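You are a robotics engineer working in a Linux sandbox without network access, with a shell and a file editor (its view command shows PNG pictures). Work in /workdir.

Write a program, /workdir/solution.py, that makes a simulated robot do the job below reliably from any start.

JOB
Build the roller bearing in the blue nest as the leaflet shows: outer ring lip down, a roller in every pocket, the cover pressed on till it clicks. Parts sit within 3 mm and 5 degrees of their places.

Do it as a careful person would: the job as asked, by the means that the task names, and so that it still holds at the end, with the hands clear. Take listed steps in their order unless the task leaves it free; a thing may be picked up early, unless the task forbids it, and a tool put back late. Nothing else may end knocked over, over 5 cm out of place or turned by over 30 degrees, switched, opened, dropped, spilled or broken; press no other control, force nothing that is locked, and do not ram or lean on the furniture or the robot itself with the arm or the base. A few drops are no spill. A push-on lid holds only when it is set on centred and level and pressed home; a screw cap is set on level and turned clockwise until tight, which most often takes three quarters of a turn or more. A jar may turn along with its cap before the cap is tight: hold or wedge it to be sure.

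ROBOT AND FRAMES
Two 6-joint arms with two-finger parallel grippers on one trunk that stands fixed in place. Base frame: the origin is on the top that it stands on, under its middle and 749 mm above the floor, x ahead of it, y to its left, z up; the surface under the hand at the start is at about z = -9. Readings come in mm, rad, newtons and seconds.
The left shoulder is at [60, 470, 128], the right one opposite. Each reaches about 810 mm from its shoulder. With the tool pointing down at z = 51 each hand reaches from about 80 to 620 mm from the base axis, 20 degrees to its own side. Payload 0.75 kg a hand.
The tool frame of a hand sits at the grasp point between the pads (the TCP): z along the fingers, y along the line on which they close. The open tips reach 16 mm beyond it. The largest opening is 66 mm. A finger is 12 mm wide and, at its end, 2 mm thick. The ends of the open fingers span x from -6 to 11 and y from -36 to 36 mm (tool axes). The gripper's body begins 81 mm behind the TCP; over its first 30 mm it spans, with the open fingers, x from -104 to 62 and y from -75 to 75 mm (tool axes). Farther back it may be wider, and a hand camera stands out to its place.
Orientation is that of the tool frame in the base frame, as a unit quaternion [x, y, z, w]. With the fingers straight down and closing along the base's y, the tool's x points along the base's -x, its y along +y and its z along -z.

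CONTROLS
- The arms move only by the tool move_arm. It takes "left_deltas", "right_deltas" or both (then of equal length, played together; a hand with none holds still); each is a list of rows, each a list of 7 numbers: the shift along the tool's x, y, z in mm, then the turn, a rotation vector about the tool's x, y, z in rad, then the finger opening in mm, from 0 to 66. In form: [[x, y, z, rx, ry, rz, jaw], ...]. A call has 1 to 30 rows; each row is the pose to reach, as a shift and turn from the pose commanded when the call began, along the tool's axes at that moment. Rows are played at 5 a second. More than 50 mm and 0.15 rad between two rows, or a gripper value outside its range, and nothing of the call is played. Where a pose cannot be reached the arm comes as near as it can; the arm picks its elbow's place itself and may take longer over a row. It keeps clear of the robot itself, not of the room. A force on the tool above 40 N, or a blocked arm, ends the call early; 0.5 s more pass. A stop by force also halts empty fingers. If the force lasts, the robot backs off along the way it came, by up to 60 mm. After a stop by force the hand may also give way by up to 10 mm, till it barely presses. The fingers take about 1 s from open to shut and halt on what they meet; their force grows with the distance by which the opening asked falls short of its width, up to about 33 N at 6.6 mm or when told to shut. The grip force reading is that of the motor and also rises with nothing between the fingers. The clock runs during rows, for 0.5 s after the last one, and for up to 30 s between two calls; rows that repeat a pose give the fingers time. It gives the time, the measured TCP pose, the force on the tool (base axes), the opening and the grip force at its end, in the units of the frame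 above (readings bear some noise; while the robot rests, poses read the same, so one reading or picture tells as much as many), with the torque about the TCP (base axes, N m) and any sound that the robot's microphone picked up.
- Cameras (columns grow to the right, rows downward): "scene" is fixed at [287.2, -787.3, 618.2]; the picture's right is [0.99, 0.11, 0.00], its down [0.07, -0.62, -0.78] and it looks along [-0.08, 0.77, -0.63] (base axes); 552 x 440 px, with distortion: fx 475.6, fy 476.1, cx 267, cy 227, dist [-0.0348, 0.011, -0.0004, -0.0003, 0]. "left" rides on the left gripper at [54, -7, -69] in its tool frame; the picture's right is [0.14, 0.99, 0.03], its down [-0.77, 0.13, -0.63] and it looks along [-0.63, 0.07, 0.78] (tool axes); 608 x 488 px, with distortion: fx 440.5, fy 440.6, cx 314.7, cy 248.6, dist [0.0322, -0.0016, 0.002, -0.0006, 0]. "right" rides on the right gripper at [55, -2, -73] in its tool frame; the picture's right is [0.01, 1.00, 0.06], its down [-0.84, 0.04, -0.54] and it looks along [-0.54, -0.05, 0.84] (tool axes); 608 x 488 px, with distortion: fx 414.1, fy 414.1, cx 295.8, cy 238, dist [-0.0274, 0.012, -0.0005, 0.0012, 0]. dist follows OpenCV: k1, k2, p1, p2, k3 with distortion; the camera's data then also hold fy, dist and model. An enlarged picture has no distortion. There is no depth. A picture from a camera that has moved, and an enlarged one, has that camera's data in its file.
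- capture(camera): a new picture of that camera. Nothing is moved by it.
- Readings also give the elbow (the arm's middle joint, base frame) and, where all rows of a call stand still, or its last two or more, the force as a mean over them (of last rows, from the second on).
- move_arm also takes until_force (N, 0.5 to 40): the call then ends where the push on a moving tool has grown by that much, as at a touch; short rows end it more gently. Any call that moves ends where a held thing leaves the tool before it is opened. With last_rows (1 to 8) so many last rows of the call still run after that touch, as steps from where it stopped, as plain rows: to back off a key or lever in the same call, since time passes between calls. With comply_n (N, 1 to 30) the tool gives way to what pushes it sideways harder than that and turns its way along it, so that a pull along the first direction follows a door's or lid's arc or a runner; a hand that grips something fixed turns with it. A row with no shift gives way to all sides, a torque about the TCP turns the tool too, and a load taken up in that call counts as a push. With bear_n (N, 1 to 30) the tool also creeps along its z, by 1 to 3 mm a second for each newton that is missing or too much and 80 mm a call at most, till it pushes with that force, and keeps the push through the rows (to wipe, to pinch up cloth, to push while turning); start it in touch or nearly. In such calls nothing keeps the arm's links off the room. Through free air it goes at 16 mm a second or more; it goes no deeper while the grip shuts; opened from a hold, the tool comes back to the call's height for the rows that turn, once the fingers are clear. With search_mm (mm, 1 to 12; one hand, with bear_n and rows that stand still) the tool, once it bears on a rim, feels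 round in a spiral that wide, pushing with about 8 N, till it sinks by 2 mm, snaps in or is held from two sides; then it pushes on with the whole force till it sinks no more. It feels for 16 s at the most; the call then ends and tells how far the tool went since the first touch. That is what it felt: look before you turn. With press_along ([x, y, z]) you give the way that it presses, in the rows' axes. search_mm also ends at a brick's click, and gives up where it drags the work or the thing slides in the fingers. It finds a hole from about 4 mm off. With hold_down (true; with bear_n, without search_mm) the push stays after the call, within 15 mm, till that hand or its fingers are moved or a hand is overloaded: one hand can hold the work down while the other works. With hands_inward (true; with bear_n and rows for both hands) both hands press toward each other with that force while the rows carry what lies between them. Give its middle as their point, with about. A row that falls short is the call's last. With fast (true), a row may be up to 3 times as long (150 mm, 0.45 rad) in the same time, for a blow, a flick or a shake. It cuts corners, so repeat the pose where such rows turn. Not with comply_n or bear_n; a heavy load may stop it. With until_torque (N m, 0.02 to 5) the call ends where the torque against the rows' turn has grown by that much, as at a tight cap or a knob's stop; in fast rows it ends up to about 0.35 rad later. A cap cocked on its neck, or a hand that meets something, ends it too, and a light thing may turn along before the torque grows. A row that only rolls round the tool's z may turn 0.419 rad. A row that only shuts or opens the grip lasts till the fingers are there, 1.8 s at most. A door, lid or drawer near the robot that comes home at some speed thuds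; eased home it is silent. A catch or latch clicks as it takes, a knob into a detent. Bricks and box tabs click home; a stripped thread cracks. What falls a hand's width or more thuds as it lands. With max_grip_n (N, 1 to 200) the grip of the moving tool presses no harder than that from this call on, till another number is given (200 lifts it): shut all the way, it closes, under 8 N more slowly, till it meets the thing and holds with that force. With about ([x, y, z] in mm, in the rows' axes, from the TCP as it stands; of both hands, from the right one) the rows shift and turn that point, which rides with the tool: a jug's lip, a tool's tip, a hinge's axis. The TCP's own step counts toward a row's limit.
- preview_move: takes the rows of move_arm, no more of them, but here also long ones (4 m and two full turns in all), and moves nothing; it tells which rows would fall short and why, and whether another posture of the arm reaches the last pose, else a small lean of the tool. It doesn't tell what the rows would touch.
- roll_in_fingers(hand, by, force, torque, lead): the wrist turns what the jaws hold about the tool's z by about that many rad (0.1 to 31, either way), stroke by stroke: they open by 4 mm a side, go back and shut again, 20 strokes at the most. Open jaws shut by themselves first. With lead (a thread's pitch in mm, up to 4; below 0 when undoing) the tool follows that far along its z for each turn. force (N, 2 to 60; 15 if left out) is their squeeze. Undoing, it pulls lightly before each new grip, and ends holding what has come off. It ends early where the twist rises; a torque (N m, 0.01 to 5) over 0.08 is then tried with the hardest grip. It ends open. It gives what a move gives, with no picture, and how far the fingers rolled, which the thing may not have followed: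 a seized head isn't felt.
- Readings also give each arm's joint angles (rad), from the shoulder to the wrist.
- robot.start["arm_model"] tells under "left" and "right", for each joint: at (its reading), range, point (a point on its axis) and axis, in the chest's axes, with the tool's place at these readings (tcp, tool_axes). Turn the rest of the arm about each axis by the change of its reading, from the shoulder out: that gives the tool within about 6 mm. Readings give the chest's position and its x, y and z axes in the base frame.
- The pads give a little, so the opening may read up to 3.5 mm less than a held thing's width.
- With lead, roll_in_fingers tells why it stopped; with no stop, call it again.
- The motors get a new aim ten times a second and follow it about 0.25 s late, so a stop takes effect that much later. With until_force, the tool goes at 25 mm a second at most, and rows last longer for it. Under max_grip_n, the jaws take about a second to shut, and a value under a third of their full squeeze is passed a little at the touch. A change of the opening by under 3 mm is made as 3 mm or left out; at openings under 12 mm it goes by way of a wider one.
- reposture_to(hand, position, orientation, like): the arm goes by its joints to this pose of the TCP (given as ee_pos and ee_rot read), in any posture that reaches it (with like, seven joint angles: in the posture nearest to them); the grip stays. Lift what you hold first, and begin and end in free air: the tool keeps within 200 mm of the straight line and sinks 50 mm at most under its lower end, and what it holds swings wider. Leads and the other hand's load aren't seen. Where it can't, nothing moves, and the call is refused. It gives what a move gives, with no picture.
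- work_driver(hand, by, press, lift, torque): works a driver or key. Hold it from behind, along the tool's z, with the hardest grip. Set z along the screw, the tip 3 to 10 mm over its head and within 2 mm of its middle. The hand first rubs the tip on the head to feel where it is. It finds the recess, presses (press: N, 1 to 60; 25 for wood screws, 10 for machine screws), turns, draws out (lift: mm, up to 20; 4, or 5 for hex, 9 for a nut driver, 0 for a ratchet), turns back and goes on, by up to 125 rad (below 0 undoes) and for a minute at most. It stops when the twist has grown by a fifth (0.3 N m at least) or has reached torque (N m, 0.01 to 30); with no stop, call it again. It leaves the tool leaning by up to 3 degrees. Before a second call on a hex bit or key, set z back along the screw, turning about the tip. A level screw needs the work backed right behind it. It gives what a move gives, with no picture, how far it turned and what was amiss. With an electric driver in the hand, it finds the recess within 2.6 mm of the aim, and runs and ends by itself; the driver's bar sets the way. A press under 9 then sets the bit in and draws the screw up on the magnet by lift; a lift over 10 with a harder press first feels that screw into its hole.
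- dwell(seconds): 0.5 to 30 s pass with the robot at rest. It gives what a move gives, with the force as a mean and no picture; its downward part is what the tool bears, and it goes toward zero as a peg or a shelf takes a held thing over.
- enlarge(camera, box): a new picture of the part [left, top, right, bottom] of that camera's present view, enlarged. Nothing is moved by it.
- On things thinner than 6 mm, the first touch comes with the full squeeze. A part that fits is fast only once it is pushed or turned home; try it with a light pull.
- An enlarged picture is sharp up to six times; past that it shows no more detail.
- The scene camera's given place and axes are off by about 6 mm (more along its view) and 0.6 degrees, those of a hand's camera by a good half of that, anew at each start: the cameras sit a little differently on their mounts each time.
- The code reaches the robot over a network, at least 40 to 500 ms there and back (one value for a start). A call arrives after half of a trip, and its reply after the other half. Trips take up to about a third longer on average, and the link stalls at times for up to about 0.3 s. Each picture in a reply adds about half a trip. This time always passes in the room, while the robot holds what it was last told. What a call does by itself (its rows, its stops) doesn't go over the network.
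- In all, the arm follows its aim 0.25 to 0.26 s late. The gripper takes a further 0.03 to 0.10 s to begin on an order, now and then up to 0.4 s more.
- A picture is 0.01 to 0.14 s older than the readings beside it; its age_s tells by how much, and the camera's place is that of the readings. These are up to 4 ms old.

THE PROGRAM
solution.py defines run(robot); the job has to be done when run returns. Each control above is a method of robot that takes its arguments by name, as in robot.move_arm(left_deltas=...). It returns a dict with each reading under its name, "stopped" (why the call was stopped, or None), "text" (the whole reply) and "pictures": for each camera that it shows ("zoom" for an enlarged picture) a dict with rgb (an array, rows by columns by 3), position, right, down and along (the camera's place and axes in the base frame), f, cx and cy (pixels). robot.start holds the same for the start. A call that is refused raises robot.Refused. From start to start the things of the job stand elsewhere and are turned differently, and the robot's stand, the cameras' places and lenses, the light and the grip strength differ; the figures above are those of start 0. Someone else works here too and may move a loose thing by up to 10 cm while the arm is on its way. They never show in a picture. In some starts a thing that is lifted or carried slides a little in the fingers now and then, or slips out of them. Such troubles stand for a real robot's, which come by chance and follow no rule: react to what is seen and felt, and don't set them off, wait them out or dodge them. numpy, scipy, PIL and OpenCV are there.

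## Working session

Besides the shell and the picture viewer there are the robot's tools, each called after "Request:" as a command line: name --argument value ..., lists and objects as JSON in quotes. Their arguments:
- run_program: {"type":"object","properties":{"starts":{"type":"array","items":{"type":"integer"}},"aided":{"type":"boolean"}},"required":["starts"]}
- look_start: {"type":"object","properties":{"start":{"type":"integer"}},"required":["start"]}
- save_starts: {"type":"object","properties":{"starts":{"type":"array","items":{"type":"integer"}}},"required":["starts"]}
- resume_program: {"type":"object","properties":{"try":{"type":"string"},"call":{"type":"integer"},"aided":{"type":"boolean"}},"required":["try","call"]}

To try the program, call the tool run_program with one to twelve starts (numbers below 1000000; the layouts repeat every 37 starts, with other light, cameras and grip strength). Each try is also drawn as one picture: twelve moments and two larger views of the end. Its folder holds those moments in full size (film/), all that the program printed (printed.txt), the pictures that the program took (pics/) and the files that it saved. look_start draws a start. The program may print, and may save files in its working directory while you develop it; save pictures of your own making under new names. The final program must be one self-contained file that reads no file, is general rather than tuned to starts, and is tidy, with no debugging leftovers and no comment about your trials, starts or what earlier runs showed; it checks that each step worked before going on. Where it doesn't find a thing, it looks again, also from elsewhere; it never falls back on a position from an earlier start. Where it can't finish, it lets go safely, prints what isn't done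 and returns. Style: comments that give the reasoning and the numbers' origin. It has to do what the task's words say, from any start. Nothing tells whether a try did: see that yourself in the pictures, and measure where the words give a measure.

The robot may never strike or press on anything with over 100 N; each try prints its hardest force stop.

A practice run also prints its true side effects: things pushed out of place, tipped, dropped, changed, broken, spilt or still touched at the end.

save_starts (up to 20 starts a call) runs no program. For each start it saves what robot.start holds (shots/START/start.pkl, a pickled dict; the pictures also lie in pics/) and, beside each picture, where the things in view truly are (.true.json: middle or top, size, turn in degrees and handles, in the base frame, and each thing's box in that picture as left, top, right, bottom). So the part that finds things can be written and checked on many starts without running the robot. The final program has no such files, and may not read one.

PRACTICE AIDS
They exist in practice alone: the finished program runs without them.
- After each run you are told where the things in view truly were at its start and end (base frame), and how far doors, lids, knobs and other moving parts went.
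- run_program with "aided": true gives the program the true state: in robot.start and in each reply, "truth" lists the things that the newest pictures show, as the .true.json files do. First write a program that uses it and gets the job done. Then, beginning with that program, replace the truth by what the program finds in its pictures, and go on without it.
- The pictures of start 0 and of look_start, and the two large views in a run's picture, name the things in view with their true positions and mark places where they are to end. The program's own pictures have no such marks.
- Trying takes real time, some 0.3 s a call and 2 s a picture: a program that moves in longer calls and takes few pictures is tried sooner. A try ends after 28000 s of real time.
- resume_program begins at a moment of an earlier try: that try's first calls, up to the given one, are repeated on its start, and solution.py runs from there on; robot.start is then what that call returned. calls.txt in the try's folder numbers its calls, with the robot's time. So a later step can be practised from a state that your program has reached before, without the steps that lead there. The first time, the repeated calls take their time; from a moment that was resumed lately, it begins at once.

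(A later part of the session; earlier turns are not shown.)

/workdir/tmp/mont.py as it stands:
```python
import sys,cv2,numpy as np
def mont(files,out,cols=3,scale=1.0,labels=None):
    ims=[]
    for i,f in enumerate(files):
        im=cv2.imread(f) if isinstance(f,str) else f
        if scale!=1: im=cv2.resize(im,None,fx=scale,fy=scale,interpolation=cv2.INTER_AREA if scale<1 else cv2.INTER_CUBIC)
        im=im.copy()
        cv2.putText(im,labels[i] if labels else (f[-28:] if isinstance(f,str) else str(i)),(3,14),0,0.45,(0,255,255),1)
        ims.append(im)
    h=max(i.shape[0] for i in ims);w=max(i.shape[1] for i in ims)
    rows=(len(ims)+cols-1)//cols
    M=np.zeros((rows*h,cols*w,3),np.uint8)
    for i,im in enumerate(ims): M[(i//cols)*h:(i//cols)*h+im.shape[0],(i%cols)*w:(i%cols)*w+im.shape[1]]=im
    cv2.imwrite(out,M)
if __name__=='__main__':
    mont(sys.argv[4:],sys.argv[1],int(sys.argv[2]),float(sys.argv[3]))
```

Request:
run_program --starts '[3]' --aided true

```text
start 3: the program ran to its end; ended at 1 s after 7 calls; force stops 0; side effects: none; picture: runs/004_start3/film.png
truly, at the start (base frame, mm): outer ring middle [255.0, 355.0, 11.0], turned 107.0 degrees; brass cage middle [406.0, 148.0, 8.0], turned -60.0 degrees; bearing roller middle [135.0, -91.0, 7.0], turned -141.0 degrees; bearing roller middle [338.0, -221.0, 7.0], turned 151.0 degrees; bearing roller middle [352.0, -271.0, 7.0], turned 6.0 degrees; bearing roller middle [63.0, -71.0, 7.0], turned 20.0 degrees; bearing roller middle [366.0, -343.0, 7.0], turned -110.0 degrees; bearing roller middle [324.0, -51.0, 7.0], turned -72.0 degrees; bearing roller middle [292.0, 30.0, 18.0], turned -60.0 degrees; bearing roller middle [102.0, -6.0, 7.0], turned -51.0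 degrees; bearing roller middle [381.0, -29.0, 7.0], turned -110.0 degrees; inner ring middle [129.0, 248.0, 11.0], turned -106.0 degrees; brass cage cover middle [374.0, 244.0, 11.0], turned -58.0 degrees; wooden rest middle [376.0, 240.0, 2.0], turned -52.0 degrees; leaflet middle [575.0, 51.0, 129.0], turned -95.0 degrees; roller holder middle [238.0, -190.0, 3.0], turned -89.0 degrees
truly, at the end (base frame, mm): outer ring middle [255.0, 355.0, 11.0], turned 107.0 degrees; brass cage middle [406.0, 148.0, 8.0], turned -60.0 degrees; bearing roller middle [135.0, -91.0, 7.0], turned -141.0 degrees; bearing roller middle [338.0, -221.0, 7.0], turned 151.0 degrees; bearing roller middle [352.0, -271.0, 7.0], turned 6.0 degrees; bearing roller middle [63.0, -71.0, 7.0], turned 20.0 degrees; bearing roller middle [366.0, -343.0, 7.0], turned -110.0 degrees; bearing roller middle [324.0, -51.0, 7.0], turned -72.0 degrees; bearing roller middle [292.0, 30.0, 18.0], turned -60.0 degrees; bearing roller middle [102.0, -6.0, 7.0], turned -51.0 degrees; bearing roller middle [381.0, -29.0, 7.0], turned -110.0 degrees; inner ring middle [129.0, 248.0, 11.0], turned -106.0 degrees; brass cage cover middle [374.0, 244.0, 11.0], turned -58.0 degrees; wooden rest middle [376.0, 240.0, 2.0], turned -52.0 degrees; roller holder middle [238.0, -190.0, 3.0], turned -89.0 degrees; leaflet middle [575.0, 51.0, 129.0], turned -95.0 degrees
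cx and cy of its own
{'position': array([-497.9, -538.2,  381.6]), 'right': array([ 0.6416, -0.7671,  0.    ]), 'down': array([-0.1931, -0.1615, -0.9678]), 'along': array([ 0.7424,  0.6209, -0.2517]), 'f': 4082.3, 'cx': 1012.4, 'cy': -88.9, 'age_s': 0.103} (443, 552, 3)
[{'name': 'outer ring', 'centre': [255.0, 355.0, 11.0], 'size': [98.0, 98.0, 30.0], 'yaw': 107.0, 'tilt': 0, 'foot_top_z': [-4.0, 26.0]}, {'name': 'brass cage', 'centre': [406.0, 148.0, 8.0], 'size': [78.0, 78.0, 26.0], 'yaw': -60.0, 'tilt': 0, 'foot_top_z': [-4.0, 21.0]}, {'name': 'bearing roller', 'centre': [135.0, -91.0, 7.0], 'size': [15.0, 15.0, 23.0], 'yaw': -141.0, 'tilt': 0, 'foot_top_z': [-4.0, 18.0]}, {'name': 'bearing roller', 'centre': [338.0, -221.0, 7.0], 'size': [15.0, 15.0, 23.0], 'yaw': 151.0, 'tilt': 0, 'foot_top_z': [-4.0, 18.0]}, {'name': 'bearing roller', 'centre': [352.0, -271.0, 7.0], 'size': [15.0, 15.0, 23.0], 'yaw': 6.0, 'tilt': 0, 'foot_top_z': [-4.0, 18.0]}, {'name': 'bearing roller', 'centre': [63.0, -71.0, 7.0], 'size': [15.0, 15.0, 23.0], 'yaw': 20.0, 'tilt': 0, 'foot_top_z': [-4.0, 18.0]}, {'name': 'bearing roller', 'centre': [366.0, -343.0, 7.0], 'size': [15.0, 15.0, 23.0], 'yaw': -110.0, 'tilt': 0, 'foot_top_z': [-4.0, 18.0]}, {'name': 'bearing roller', 'centre': [324.0, -51.0, 7.0], 'size': [15.0, 15.0, 23.0], 'yaw': -72.0, 'tilt': 0, 'foot_top_z': [-4.0, 18.0]}, {'name': 'bearing roller', 'centre': [292.0, 30.0, 18.0], 'size': [15.0, 15.0, 23.0], 'yaw': -60.0, 'tilt': 0, 'foot_top_z': [7.0, 29.0]}, {'name': 'bearing roller', 'centre': [102.0, -6.0, 7.0], 'size': [15.0, 15.0, 23.0], 'yaw': -51.0, 'tilt': 0, 'foot_top_z': [-4.0, 18.0]}, {'name': 'bearing roller', 'centre': [381.0, -29.0, 7.0], 'size': [15.0, 15.0, 23.0], 'yaw': -110.0, 'tilt': 0, 'foot_top_z': [-4.0, 18.0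]}, {'name': 'inner ring', 'centre': [129.0, 248.0, 11.0], 'size': [52.0, 52.0, 30.0], 'yaw': -106.0, 'tilt': 0, 'foot_top_z': [-4.0, 26.0]}, {'name': 'brass cage cover', 'centre': [374.0, 244.0, 11.0], 'size': [82.0, 82.0, 4.0], 'yaw': -58.0, 'tilt': 0, 'foot_top_z': [8.0, 13.0]}, {'name': 'wooden rest', 'centre': [376.0, 240.0, 2.0], 'size': [47.0, 112.0, 13.0], 'yaw': -52.0, 'tilt': 0, 'foot_top_z': [-4.0, 8.0]}, {'name': 'leaflet', 'centre': [575.0, 51.0, 129.0], 'size': [424.0, 194.0, 268.0], 'yaw': -95.0, 'tilt': 0, 'foot_top_z': [-4.0, 263.0]}, {'name': 'roller holder', 'centre': [238.0, -190.0, 3.0], 'size': [226.0, 94.0, 15.0], 'yaw': -89.0, 'tilt': 0, 'foot_top_z': [-4.0, 11.0]}]
```

View /workdir/tmp/m1.png

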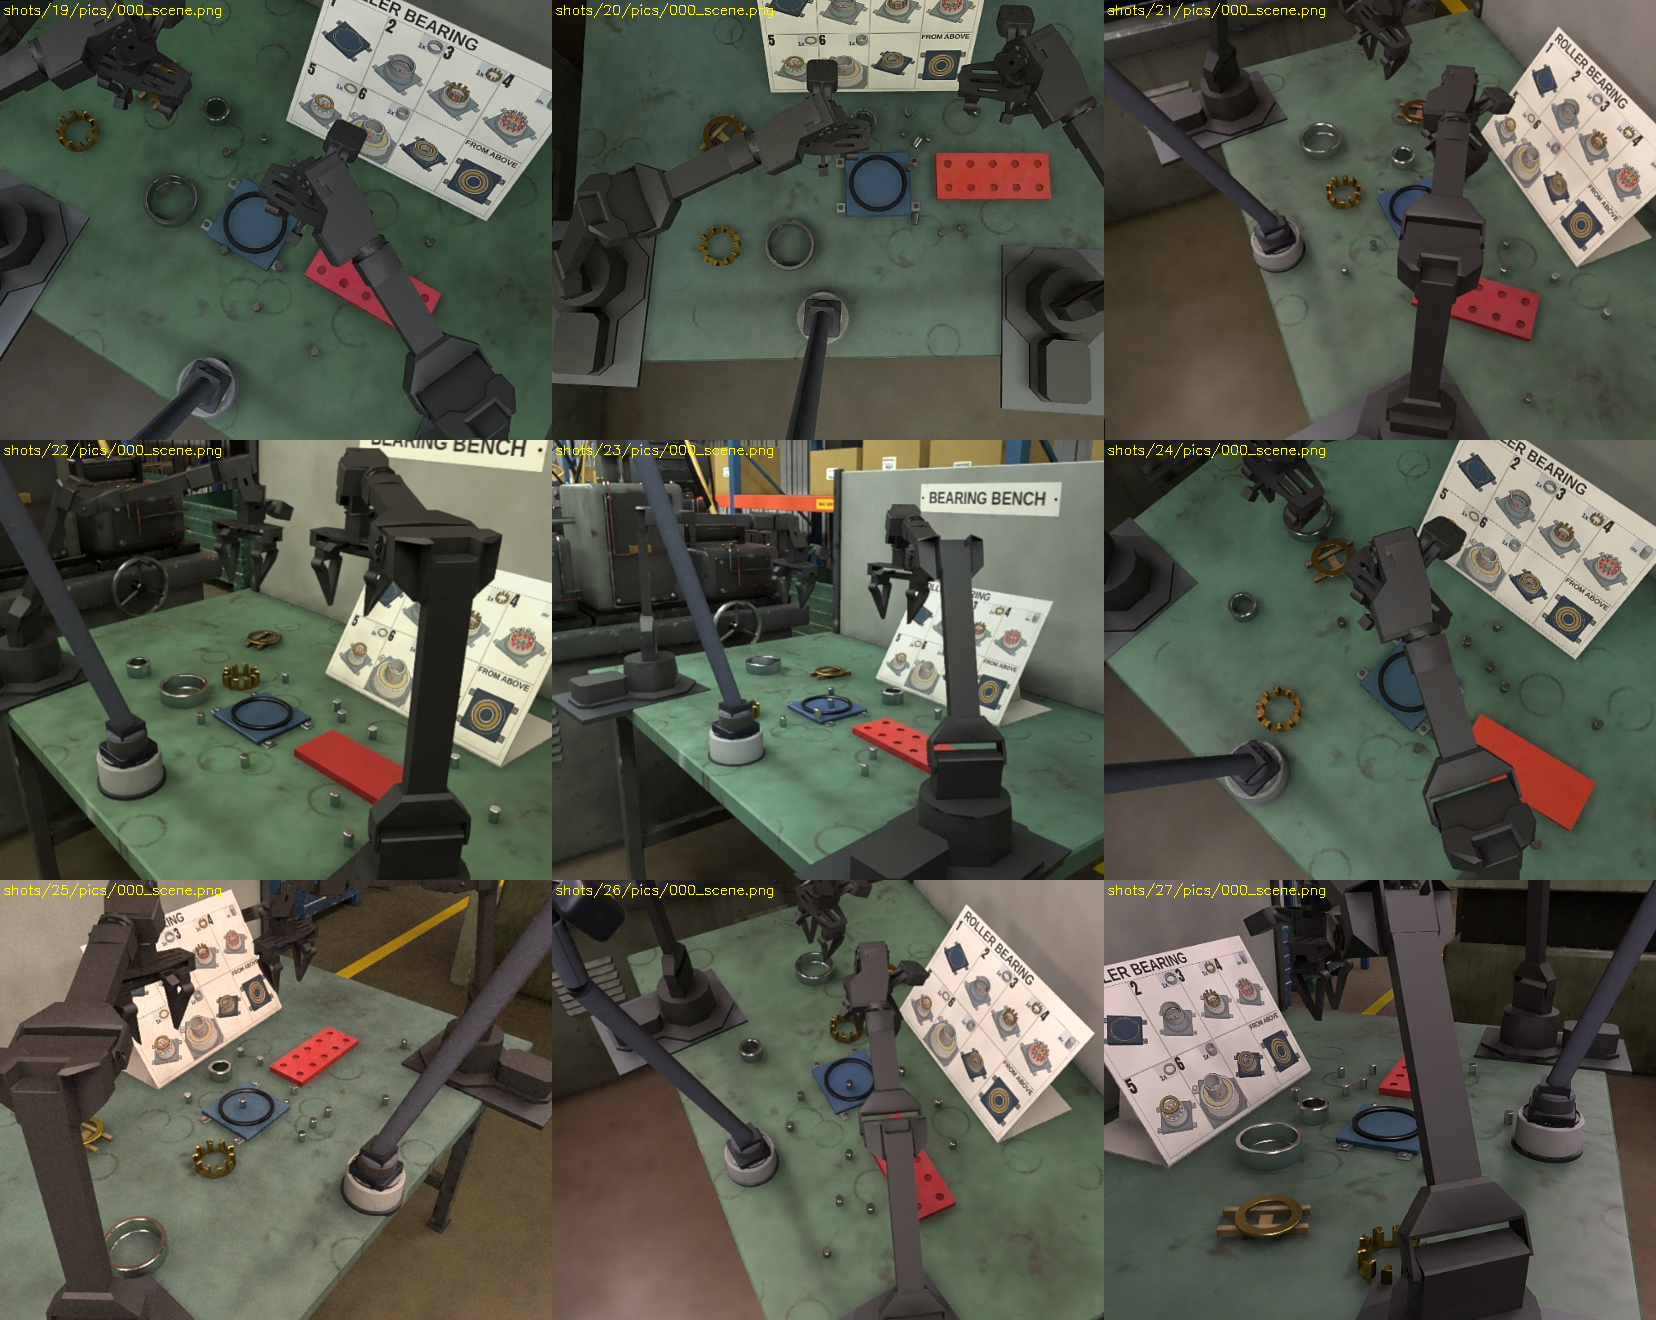

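View /workdir/tmp/m2.png

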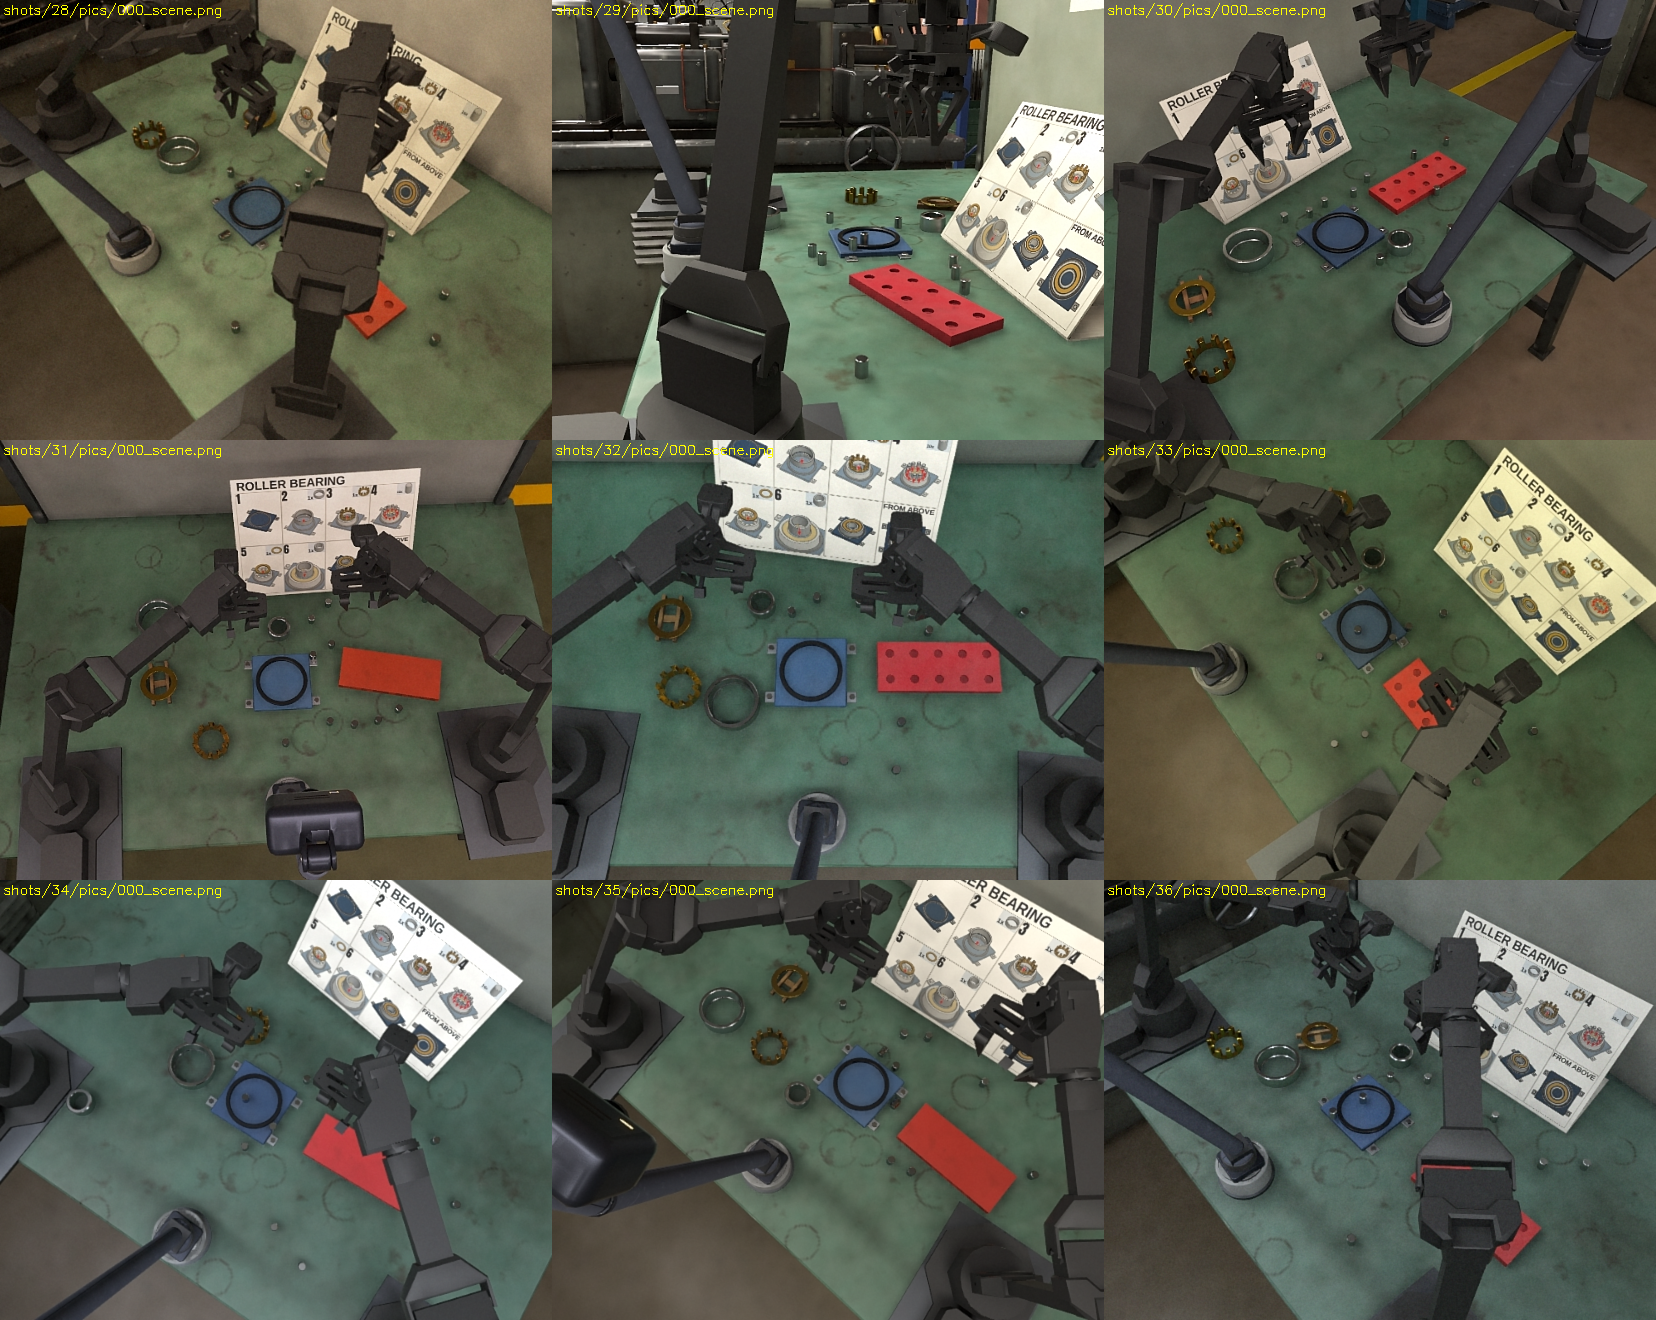

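```bash
cd /workdir; ls runs/004_start3 runs/004_start3/pics; cat runs/004_start3/calls.txt | head -3; python3 tmp/mont.py tmp/m1.png 3 1 runs/004_start3/pics/*zoom*.png
```

```text
runs/004_start3:
calls.txt
film
film.png
pics
printed.txt
solution.py

runs/004_start3/pics:
000_left.json
000_left.png
000_right.json
000_right.png
000_scene.json
000_scene.png
001_zoom.json
001_zoom.png
002_zoom.json
002_zoom.png
003_zoom.json
003_zoom.png
004_zoom.json
004_zoom.png
005_zoom.json
005_zoom.png
006_zoom.json
006_zoom.png
007_zoom.json
007_zoom.png
1 0.1 s enlarge
2 0.3 s enlarge
3 0.5 s enlarge
```

View /workdir/tmp/m1.png

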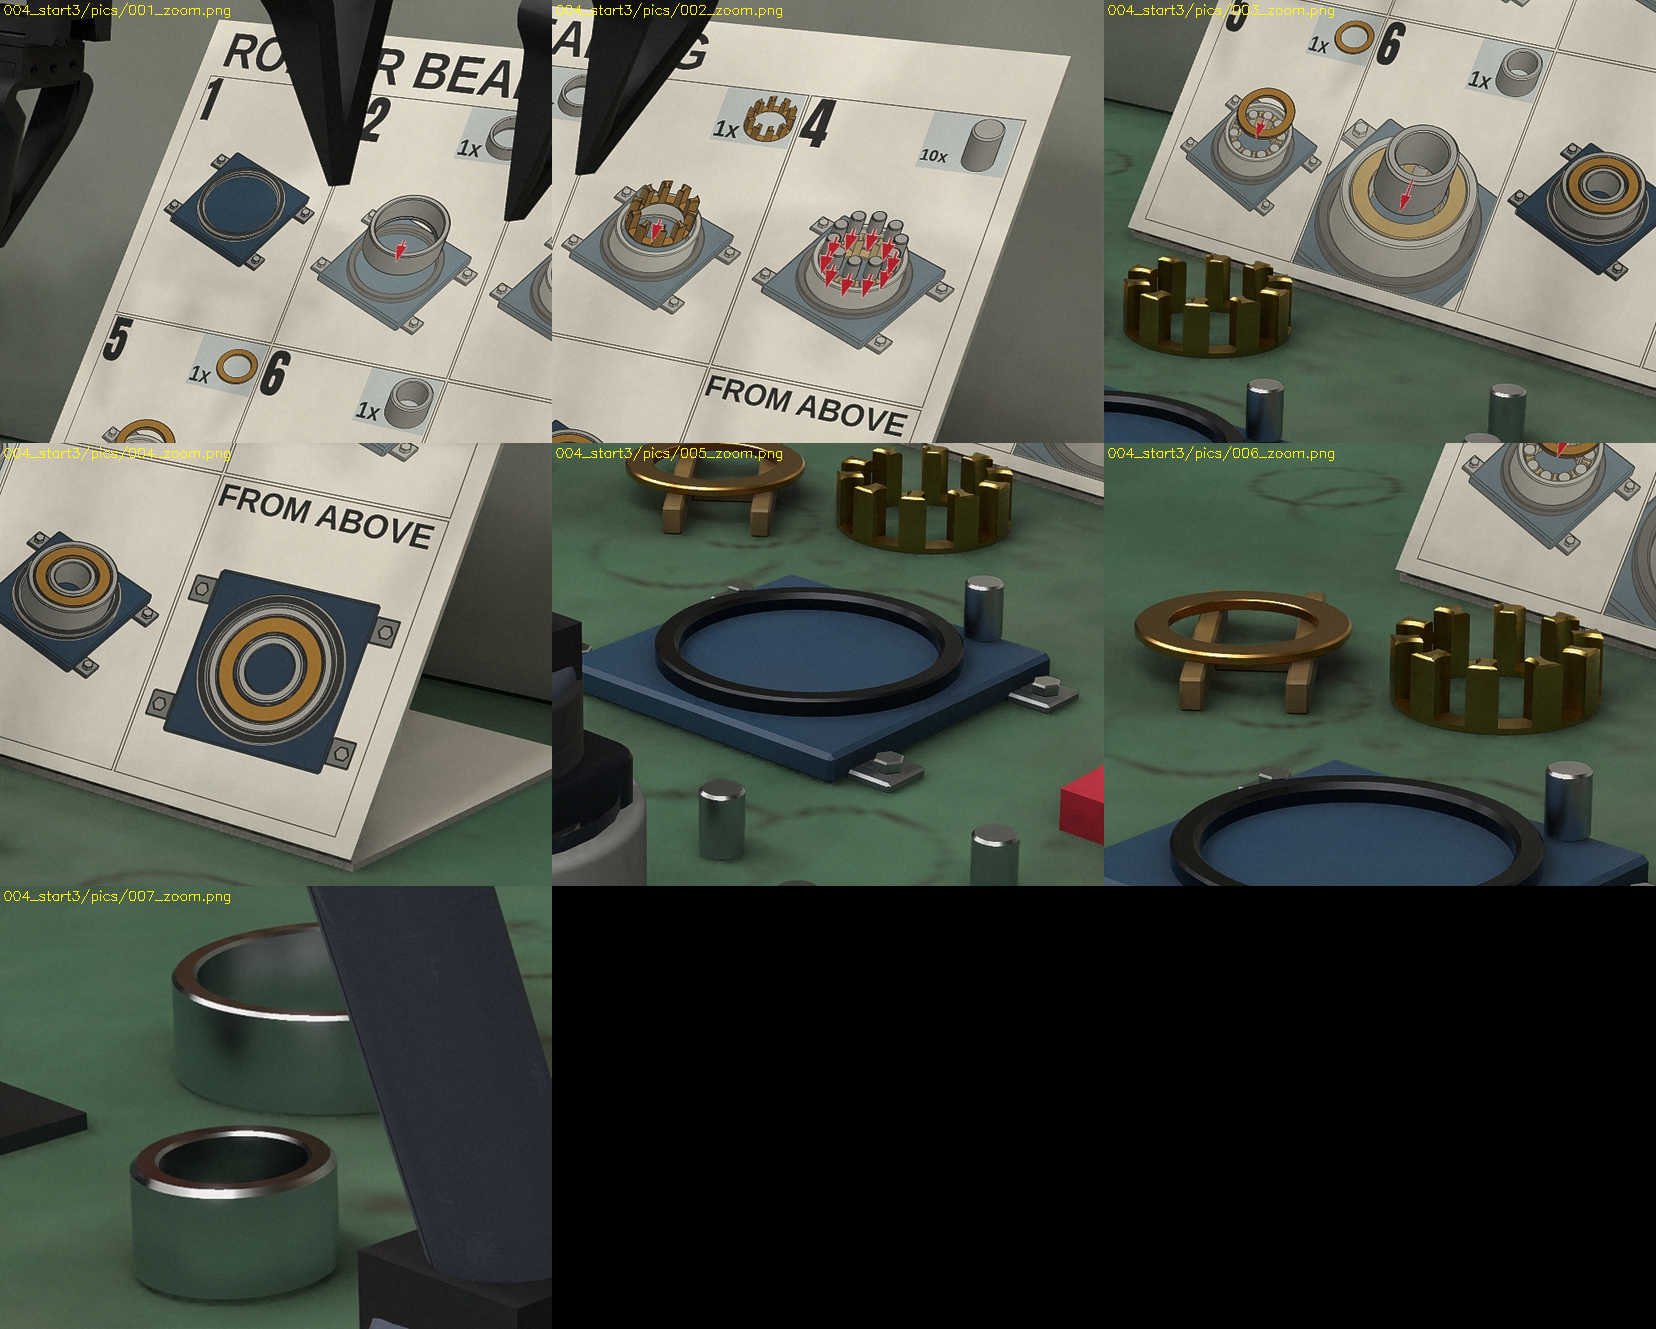

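```bash
cd /workdir; cat > solution.py <<'E'
import numpy as np, time, pickle, os
from scipy.spatial.transform import Rotation as Rot
def run(robot):
    print(os.getcwd(), os.cpu_count())
    S={'r':robot.start}
    log=[]
    def pose(h): return np.array(S['r'][h+'_ee_pos']), Rot.from_quat(S['r'][h+'_ee_rot'])
    def mv(h,d,jaw=66,n=None,dR=None,**kw):
        p,R=pose(h)
        d=np.array(d,float); dl=R.inv().apply(d)
        rv=np.zeros(3) if dR is None else R.inv().apply(dR)
        n=n or int(max(1,np.ceil(np.linalg.norm(d)/30),np.ceil(np.linalg.norm(rv)/0.14)))
        rows=[list(dl*(i+1)/n)+list(rv*(i+1)/n)+[jaw] for i in range(n)]
        t=time.time()
        r=robot.move_arm(**{h+'_deltas':rows},**kw); S['r']=r
        p2,R2=pose(h)
        print(h,'cmd',d.round(1),'got',(p2-p).round(1),'rot',np.degrees((R2*R.inv()).as_rotvec()).round(2),'F',r[h+'_contact_force'],'t',r['time_s'],'wall %.2f'%(time.time()-t),list(r['pictures']),r['stopped'])
        return r
    p,R=pose('right')
    r=mv('right',np.array([250,80,150])-p)
    print(r['text']); print({k:v for k,v in r.items() if k not in('text','pictures')})
    for i in range(3): mv('right',np.array([250,80,150])-pose('right')[0])
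    t=time.time(); r=robot.capture(camera='right'); print(time.time()-t, r['text'], r.keys())
    for ax in range(3):
        for s in (1,-1):
            for i in range(6):
                d=np.zeros(3); d[ax]=s
                mv('right',d)
    mv('right',np.array([250,80,70])-pose('right')[0])
    robot.capture(camera='right')
    for j in (30,15,0):
        r=mv('right',[0,0,0],jaw=j); print(r['right_gripper_width'],r['right_grip_force'])
        robot.capture(camera='right')
    print(robot.preview_move(right_deltas=[[0,0,-100,0,0,0,66],[0,600,-100,0,0,0,66]])['text'])
E
```

```text
(no output)
```

Request:
run_program --starts '[3,0]'

```text
start 3: the program ran to its end; ended at 41 s after 50 calls; force stops 0; side effects: none; picture: runs/005_start3/film.png
truly, at the start (base frame, mm): outer ring middle [255.0, 355.0, 11.0], turned 107.0 degrees; brass cage middle [406.0, 148.0, 8.0], turned -60.0 degrees; bearing roller middle [135.0, -91.0, 7.0], turned -141.0 degrees; bearing roller middle [338.0, -221.0, 7.0], turned 151.0 degrees; bearing roller middle [352.0, -271.0, 7.0], turned 6.0 degrees; bearing roller middle [63.0, -71.0, 7.0], turned 20.0 degrees; bearing roller middle [366.0, -343.0, 7.0], turned -110.0 degrees; bearing roller middle [324.0, -51.0, 7.0], turned -72.0 degrees; bearing roller middle [292.0, 30.0, 18.0], turned -60.0 degrees; bearing roller middle [102.0, -6.0, 7.0], turned -51.0 degrees; bearing roller middle [381.0, -29.0, 7.0], turned -110.0 degrees; inner ring middle [129.0, 248.0, 11.0], turned -106.0 degrees; brass cage cover middle [374.0, 244.0, 11.0], turned -58.0 degrees; wooden rest middle [376.0, 240.0, 2.0], turned -52.0 degrees; leaflet middle [575.0, 51.0, 129.0], turned -95.0 degrees; roller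 holder middle [238.0, -190.0, 3.0], turned -89.0 degrees
truly, at the end (base frame, mm): outer ring middle [255.0, 355.0, 11.0], turned 107.0 degrees; brass cage middle [406.0, 148.0, 8.0], turned -60.0 degrees; bearing roller middle [135.0, -91.0, 7.0], turned -141.0 degrees; bearing roller middle [338.0, -221.0, 7.0], turned 151.0 degrees; bearing roller middle [352.0, -271.0, 7.0], turned 6.0 degrees; bearing roller middle [63.0, -71.0, 7.0], turned 20.0 degrees; bearing roller middle [324.0, -51.0, 7.0], turned -72.0 degrees; bearing roller middle [292.0, 30.0, 18.0], turned -60.0 degrees; bearing roller middle [102.0, -6.0, 7.0], turned -51.0 degrees; bearing roller middle [381.0, -29.0, 7.0], turned -110.0 degrees; inner ring middle [129.0, 248.0, 11.0], turned -106.0 degrees; brass cage cover middle [374.0, 244.0, 11.0], turned -58.0 degrees; wooden rest middle [376.0, 240.0, 2.0], turned -52.0 degrees; leaflet middle [575.0, 51.0, 129.0], turned -95.0 degrees; roller holder middle [238.0, -190.0, 3.0], turned -89.0 degrees
 0.23 -0.  ] F [-0.1, -0.1, -1.0] t 20.9 wall 0.37 [] None
right cmd [ 0. -1.  0.] got [ 0.  -0.2 -1.2] rot [-0.23  0.11 -0.  ] F [0.5, 1.7, -0.2] t 21.8 wall 0.61 [] None
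right cmd [ 0. -1.  0.] got [0. 0. 0.] rot [0. 0. 0.] F [0.6, 1.1, 0.4] t 22.6 wall 0.38 [] None
right cmd [ 0. -1.  0.] got [ -0.2  -1.1 -10.7] rot [-1.26  0.45 -0.23] F [5.5, 12.1, -0.6] t 23.4 wall 0.38 [] None
right cmd [ 0. -1.  0.] got [-0.2  0.1  0.8] rot [ 0.34 -0.23  0.12] F [6.8, 17.3, 1.5] t 24.3 wall 0.38 [] None
right cmd [ 0. -1.  0.] got [ 0.  -0.3  0.9] rot [ 0.11  0.   -0.  ] F [7.7, 20.9, 2.2] t 25.1 wall 0.38 [] None
right cmd [0. 0. 1.] got [-0.6 -1.   1. ] rot [0. 0. 0.] F [8.7, 20.8, 4.5] t 25.9 wall 0.39 [] None
right cmd [0. 0. 1.] got [ 0.  -0.1 -0.1] rot [0. 0. 0.] F [7.4, 20.7, 3.0] t 26.8 wall 0.59 [] None
right cmd [0. 0. 1.] got [-0.2 -0.5  5.4] rot [ 0.34 -0.11 -0.  ] F [-1.2, -4.1, -4.6] t 27.6 wall 0.38 [] None
right cmd [0. 0. 1.] got [0.1 0.  0.6] rot [ 0.11 -0.11  0.  ] F [-2.0, -4.0, -5.3] t 28.5 wall 0.36 [] None
right cmd [0. 0. 1.] got [ 0.   0.1 12.1] rot [ 0.92 -0.23 -0.12] F [-4.9, -13.0, -2.7] t 29.3 wall 0.37 [] None
right cmd [0. 0. 1.] got [ 0.  -0.1  0. ] rot [0. 0. 0.] F [-3.3, -8.4, -2.4] t 30.1 wall 0.37 [] None
right cmd [ 0.  0. -1.] got [ 0.  -0.2 -4.7] rot [-0.46  0.12  0.12] F [3.7, 9.5, 3.8] t 31.0 wall 0.37 [] None
right cmd [ 0.  0. -1.] got [0.  0.7 2.6] rot [ 0.46 -0.12 -0.12] F [-4.4, -11.9, -4.0] t 31.8 wall 0.60 [] None
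right cmd [ 0.  0. -1.] got [ 0.1 -0.3 -8.9] rot [-0.8   0.23  0.12] F [5.7, 15.4, 3.1] t 32.7 wall 0.38 [] None
right cmd [ 0.  0. -1.] got [0. 0. 0.] rot [0. 0. 0.] F [2.3, 4.2, -0.6] t 33.5 wall 0.43 [] None
right cmd [ 0.  0. -1.] got [0. 0. 0.] rot [0. 0. 0.] F [1.6, 4.4, 0.8] t 34.4 wall 0.42 [] None
right cmd [ 0.  0. -1.] got [ 0.3  0.9 -5.8] rot [-0.34  0.12  0.11] F [7.5, 18.8, 2.6] t 35.4 wall 0.52 [] None
right cmd [ -2.7  30.3 -83.1] got [ -1.6  30.  -69.9] rot [ 1.03 -0.34 -0.  ] F [-5.0, -15.4, -1.4] t 36.6 wall 0.65 [] None
right cmd [0. 0. 0.] got [ 0.1  0.4 -0.1] rot [ 0.11  0.   -0.  ] F [-2.8, -6.2, 0.7] t 38.5 wall 0.74 [] None
30.0 0.0
right cmd [0. 0. 0.] got [0. 0. 0.] rot [0. 0. 0.] F [-2.1, -5.3, 1.6] t 39.8 wall 0.51 [] None
15.0 0.1
right cmd [0. 0. 0.] got [0. 0. 0.] rot [0. 0. 0.] F [-1.3, -5.2, 1.5] t 41.0 wall 0.49 [] None
0.0 25.9
right hand would fall short: row 1, 2 (row 1: the arm is stretched; short by 91.0 mm and 0.0 rad; no clear posture reaches the last pose from here)

start 0: the program ran to its end; ended at 43 s after 50 calls; force stops 0; side effects: none; picture: runs/005_start0/film.png
truly, at the start (base frame, mm): 
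truly, at the end (base frame, mm): 
cmd [ 0. -1.  0.] got [ -0.2  -1.2 -10.2] rot [-0.78  0.23 -0.01] F [8.3, 19.2, 2.5] t 23.1 wall 0.42 [] None
right cmd [ 0. -1.  0.] got [ 0.  -0.2 -0.2] rot [-0.11  0.02 -0.  ] F [8.3, 19.7, 2.5] t 23.9 wall 0.38 [] None
right cmd [ 0. -1.  0.] got [-0.8 -1.3 -0.3] rot [0. 0. 0.] F [8.9, 21.4, 2.2] t 24.8 wall 0.39 [] None
right cmd [ 0. -1.  0.] got [-0.3 -1.1  0.3] rot [ 0.11 -0.02  0.  ] F [10.5, 23.6, 4.6] t 25.6 wall 0.39 [] None
right cmd [ 0. -1.  0.] got [-0.2 -0.3  0.2] rot [-0.12  0.02  0.11] F [10.6, 23.1, 3.8] t 26.4 wall 0.38 [] None
right cmd [0. 0. 1.] got [ 0.1 -0.1  4. ] rot [ 0.21 -0.15  0.  ] F [-2.5, -2.4, -4.9] t 27.3 wall 0.61 [] None
right cmd [0. 0. 1.] got [ 0.  -0.1  0.2] rot [0. 0. 0.] F [-1.7, -3.2, -4.2] t 28.1 wall 0.38 [] None
right cmd [0. 0. 1.] got [-0.1 -0.3  0.1] rot [-0.11  0.02 -0.  ] F [-0.2, 0.6, -3.8] t 29.0 wall 0.38 [] None
right cmd [0. 0. 1.] got [-0.1  0.1  6.7] rot [ 0.57 -0.08 -0.1 ] F [-3.8, -8.9, -4.8] t 29.9 wall 0.43 [] None
right cmd [0. 0. 1.] got [0.1 0.  3.6] rot [ 0.31 -0.28  0.12] F [-1.8, -5.3, -1.5] t 30.8 wall 0.39 [] None
right cmd [0. 0. 1.] got [-0.3 -0.6 -1.4] rot [-0.31  0.28 -0.12] F [5.2, 13.1, 3.7] t 31.6 wall 0.39 [] None
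right cmd [ 0.  0. -1.] got [0. 0. 0.] rot [0. 0. 0.] F [3.1, 6.2, 2.6] t 32.5 wall 0.63 [] None
right cmd [ 0.  0. -1.] got [ 0.1  0.2 -6.6] rot [-0.46  0.07  0.11] F [7.8, 18.8, 3.9] t 33.3 wall 0.42 [] None
right cmd [ 0.  0. -1.] got [0.  0.4 4.3] rot [ 0.44 -0.18 -0.11] F [-3.8, -8.9, -4.6] t 34.2 wall 0.39 [] None
right cmd [ 0.  0. -1.] got [ 0.2  0.1 -4.2] rot [-0.33  0.16  0.11] F [7.0, 17.0, 3.9] t 35.0 wall 0.39 [] None
right cmd [ 0.  0. -1.] got [ 0.   0.  -0.3] rot [0. 0. 0.] F [6.1, 12.1, 2.4] t 35.9 wall 0.39 [] None
right cmd [ 0.  0. -1.] got [ 0.1  0.2 -6.1] rot [-0.32  0.16 -0.01] F [9.9, 22.6, 3.8] t 36.7 wall 0.39 [] None
right cmd [-41.1  43.9 -81.2] got [-35.3  41.9 -65.8] rot [ 0.77 -0.47 -1.6 ] F [-5.9, -16.3, -1.9] t 38.2 wall 0.92 [] None
right cmd [0. 0. 0.] got [-3.2  2.  -0.4] rot [ 0.22 -0.04  0.12] F [-5.8, -19.9, -3.3] t 39.6 wall 0.60 [] None
30.0 0.0
right cmd [0. 0. 0.] got [-0.1 -0.2  0.1] rot [-0.22  0.04 -0.12] F [-6.2, -19.4, -3.4] t 40.9 wall 0.51 [] None
15.0 0.0
right cmd [0. 0. 0.] got [-0.3  0.8 -4.7] rot [-0.09  0.25  0.69] F [3.0, 10.4, 1.4] t 42.2 wall 0.55 [] None
0.0 25.9
right hand would fall short: row 1, 2 (row 1: the arm is stretched; short by 83.0 mm and 0.0 rad; no clear posture reaches the last pose from here)
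```

```bash
cd /workdir; cut -c1-170 runs/005_start3/printed.txt | head -75; ls runs/005_start3/pics; python3 tmp/mont.py tmp/m1.png 3 1 runs/005_start3/pics/0[0-9][1-9]_right.png runs/005_start3/pics/0[1-9]0_right.png 2>&1 | tail -1
```

```text
/workdir/runs/005_start3 2
right cmd [ -18.3  185.8 -115.8] got [-12.  152.9 -90.8] rot [ 0.8  -0.46  0.  ] F [-1.2, -3.2, 1.1] t 2.1 wall 0.99 [] None
time_s: 2.1
left_ee_pos: [365.6, 200.4, 208.4]
left_ee_rot: [0.003, 1.0, 0.004, -0.006]
left_contact_force: [-4.3, 3.1, -2.6]
left_wrist_torque: [-0.14, -0.26, 0.0]
left_gripper_width: 65.9
left_grip_force: 0.0
left_joint angles: [0.723, 0.175, 0.0, 1.414, 0.002, 1.569, 0.717]
left_elbow: [142.9, 397.0, 413.0]
right_ee_pos: [256.3, 47.1, 175.0]
right_ee_rot: [-0.002, 1.0, 0.0, 0.0]
right_contact_force: [-1.2, -3.2, 1.1]
right_wrist_torque: [0.27, -0.17, 0.04]
right_gripper_width: 65.9
right_grip_force: 0.1
right_joint angles: [1.208, 0.932, 0.0, 0.244, 0.002, 1.967, 1.203]
right_elbow: [158.0, -211.9, 258.9]
right hand out of reach, approached as far as the arm can: row 7 (row 7: the arm is stretched; short by 13.0 mm and 0.0 rad)
right joints allow a turn about the tool's z of: [1.745, -4.189]
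chest position: [-0.0, 0.1, 128.0]
chest axes: [[1.0, 0.0, 0.0], [0.0, 1.0, 0.0], [0.0, 0.0, 1.0]]
{'stopped': None, 'time_s': 2.1, 'left_ee_pos': [365.6, 200.4, 208.4], 'left_ee_rot': [0.003, 1.0, 0.004, -0.006], 'left_contact_force': [-4.3, 3.1, -2.6], 'left_wrist_to
right cmd [ -6.3  32.9 -25. ] got [-0.8 -0.2 -3. ] rot [-0.46  0.23 -0.11] F [0.1, -0.5, 3.6] t 3.0 wall 0.41 [] None
right cmd [ -5.5  33.1 -22. ] got [ 0.3  1.6 -5.4] rot [-0.23  0.11  0.  ] F [-2.3, -6.5, 1.2] t 3.8 wall 0.38 [] None
right cmd [ -5.8  31.5 -16.6] got [-2.  1. -3.] rot [-0.34  0.11  0.  ] F [-0.9, -5.3, 0.5] t 4.8 wall 0.45 [] None
0.6885569095611572 taken dict_keys(['stopped', 'text', 'taken', 'pictures'])
right cmd [1. 0. 0.] got [0.3 1.  1.1] rot [ 0.46 -0.23  0.  ] F [-2.0, -4.0, 0.3] t 5.8 wall 0.43 [] None
right cmd [1. 0. 0.] got [ 0.  -0.7 -8.8] rot [-1.26  0.46  0.  ] F [1.3, 1.6, -2.9] t 6.6 wall 0.59 [] None
right cmd [1. 0. 0.] got [0.9 2.4 0.4] rot [ 0.69 -0.23 -0.  ] F [1.1, 2.7, -1.9] t 7.5 wall 0.41 [] None
right cmd [1. 0. 0.] got [-0.6 -1.7  8. ] rot [ 0.57 -0.23  0.  ] F [-1.7, -4.9, 0.2] t 8.3 wall 0.40 [] None
right cmd [1. 0. 0.] got [ 1.2 -0.4  0.6] rot [ 0.11  0.   -0.  ] F [-2.0, -3.8, 1.7] t 9.2 wall 0.38 [] None
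right cmd [1. 0. 0.] got [0.1 0.  0. ] rot [0. 0. 0.] F [-2.2, -4.2, 1.0] t 10.0 wall 0.38 [] None
right cmd [-1.  0.  0.] got [0. 0. 0.] rot [0. 0. 0.] F [-1.4, -3.6, 1.3] t 10.9 wall 0.37 [] None
right cmd [-1.  0.  0.] got [-0.1 -0.2 -0.9] rot [-0.23 -0.    0.  ] F [-0.5, -2.6, 0.8] t 11.7 wall 0.63 [] None
right cmd [-1.  0.  0.] got [0. 0. 0.] rot [0. 0. 0.] F [-0.4, -1.8, 0.7] t 12.5 wall 0.38 [] None
right cmd [-1.  0.  0.] got [0.3 0.  0.8] rot [ 0.11  0.   -0.  ] F [-2.2, -3.8, 0.6] t 13.4 wall 0.38 [] None
right cmd [-1.  0.  0.] got [-1.3  0.2 -1.6] rot [-0.23  0.11 -0.  ] F [0.9, -0.5, 1.5] t 14.2 wall 0.39 [] None
right cmd [-1.  0.  0.] got [-0.8  0.4 -7.5] rot [-0.8   0.23  0.12] F [1.8, 2.8, -2.4] t 15.1 wall 0.40 [] None
right cmd [0. 1. 0.] got [0.2 0.4 2.4] rot [ 0.34 -0.12 -0.11] F [-0.7, -1.6, -0.8] t 15.9 wall 0.38 [] None
right cmd [0. 1. 0.] got [-0.6  0.   5.2] rot [ 0.57 -0.11 -0.  ] F [-1.5, -4.1, 0.9] t 16.7 wall 0.68 [] None
right cmd [0. 1. 0.] got [0.1 0.1 1.7] rot [ 0.23 -0.11  0.11] F [-1.1, -3.2, 1.3] t 17.6 wall 0.37 [] None
right cmd [0. 1. 0.] got [0. 0. 0.] rot [0. 0. 0.] F [-1.2, -2.8, 0.6] t 18.4 wall 0.38 [] None
right cmd [0. 1. 0.] got [ 0.   0.9 -0.1] rot [ 0.11 -0.11  0.  ] F [-0.1, -3.8, 0.7] t 19.3 wall 0.38 [] None
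right cmd [0. 1. 0.] got [0. 0. 0.] rot [0. 0. 0.] F [-0.2, -3.8, 0.4] t 20.1 wall 0.36 [] None
right cmd [ 0. -1.  0.] got [-0.1 -0.2 -3.8] rot [-0.46  0.23 -0.  ] F [-0.1, -0.1, -1.0] t 20.9 wall 0.37 [] None
right cmd [ 0. -1.  0.] got [ 0.  -0.2 -1.2] rot [-0.23  0.11 -0.  ] F [0.5, 1.7, -0.2] t 21.8 wall 0.61 [] None
right cmd [ 0. -1.  0.] got [0. 0. 0.] rot [0. 0. 0.] F [0.6, 1.1, 0.4] t 22.6 wall 0.38 [] None
right cmd [ 0. -1.  0.] got [ -0.2  -1.1 -10.7] rot [-1.26  0.45 -0.23] F [5.5, 12.1, -0.6] t 23.4 wall 0.38 [] None
right cmd [ 0. -1.  0.] got [-0.2  0.1  0.8] rot [ 0.34 -0.23  0.12] F [6.8, 17.3, 1.5] t 24.3 wall 0.38 [] None
right cmd [ 0. -1.  0.] got [ 0.  -0.3  0.9] rot [ 0.11  0.   -0.  ] F [7.7, 20.9, 2.2] t 25.1 wall 0.38 [] None
right cmd [0. 0. 1.] got [-0.6 -1.   1. ] rot [0. 0. 0.] F [8.7, 20.8, 4.5] t 25.9 wall 0.39 [] None
right cmd [0. 0. 1.] got [ 0.  -0.1 -0.1] rot [0. 0. 0.] F [7.4, 20.7, 3.0] t 26.8 wall 0.59 [] None
right cmd [0. 0. 1.] got [-0.2 -0.5  5.4] rot [ 0.34 -0.11 -0.  ] F [-1.2, -4.1, -4.6] t 27.6 wall 0.38 [] None
right cmd [0. 0. 1.] got [0.1 0.  0.6] rot [ 0.11 -0.11  0.  ] F [-2.0, -4.0, -5.3] t 28.5 wall 0.36 [] None
right cmd [0. 0. 1.] got [ 0.   0.1 12.1] rot [ 0.92 -0.23 -0.12] F [-4.9, -13.0, -2.7] t 29.3 wall 0.37 [] None
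right cmd [0. 0. 1.] got [ 0.  -0.1  0. ] rot [0. 0. 0.] F [-3.3, -8.4, -2.4] t 30.1 wall 0.37 [] None
right cmd [ 0.  0. -1.] got [ 0.  -0.2 -4.7] rot [-0.46  0.12  0.12] F [3.7, 9.5, 3.8] t 31.0 wall 0.37 [] None
right cmd [ 0.  0. -1.] got [0.  0.7 2.6] rot [ 0.46 -0.12 -0.12] F [-4.4, -11.9, -4.0] t 31.8 wall 0.60 [] None
right cmd [ 0.  0. -1.] got [ 0.1 -0.3 -8.9] rot [-0.8   0.23  0.12] F [5.7, 15.4, 3.1] t 32.7 wall 0.38 [] None
right cmd [ 0.  0. -1.] got [0. 0. 0.] rot [0. 0. 0.] F [2.3, 4.2, -0.6] t 33.5 wall 0.43 [] None
right cmd [ 0.  0. -1.] got [0. 0. 0.] rot [0. 0. 0.] F [1.6, 4.4, 0.8] t 34.4 wall 0.42 [] None
right cmd [ 0.  0. -1.] got [ 0.3  0.9 -5.8] rot [-0.34  0.12  0.11] F [7.5, 18.8, 2.6] t 35.4 wall 0.52 [] None
right cmd [ -2.7  30.3 -83.1] got [ -1.6  30.  -69.9] rot [ 1.03 -0.34 -0.  ] F [-5.0, -15.4, -1.4] t 36.6 wall 0.65 [] None
right cmd [0. 0. 0.] got [ 0.1  0.4 -0.1] rot [ 0.11  0.   -0.  ] F [-2.8, -6.2, 0.7] t 38.5 wall 0.74 [] None
30.0 0.0
right cmd [0. 0. 0.] got [0. 0. 0.] rot [0. 0. 0.] F [-2.1, -5.3, 1.6] t 39.8 wall 0.51 [] None
15.0 0.1
right cmd [0. 0. 0.] got [0. 0. 0.] rot [0. 0. 0.] F [-1.3, -5.2, 1.5] t 41.0 wall 0.49 [] None
0.0 25.9
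right hand would fall short: row 1, 2 (row 1: the arm is stretched; short by 91.0 mm and 0.0 rad; no clear posture reaches the last pose from here)
000_left.json
000_left.png
000_right.json
000_right.png
000_scene.json
000_scene.png
005_right.json
005_right.png
050_right.json
050_right.png
052_right.json
052_right.png
054_right.json
054_right.png
056_right.json
056_right.png
```

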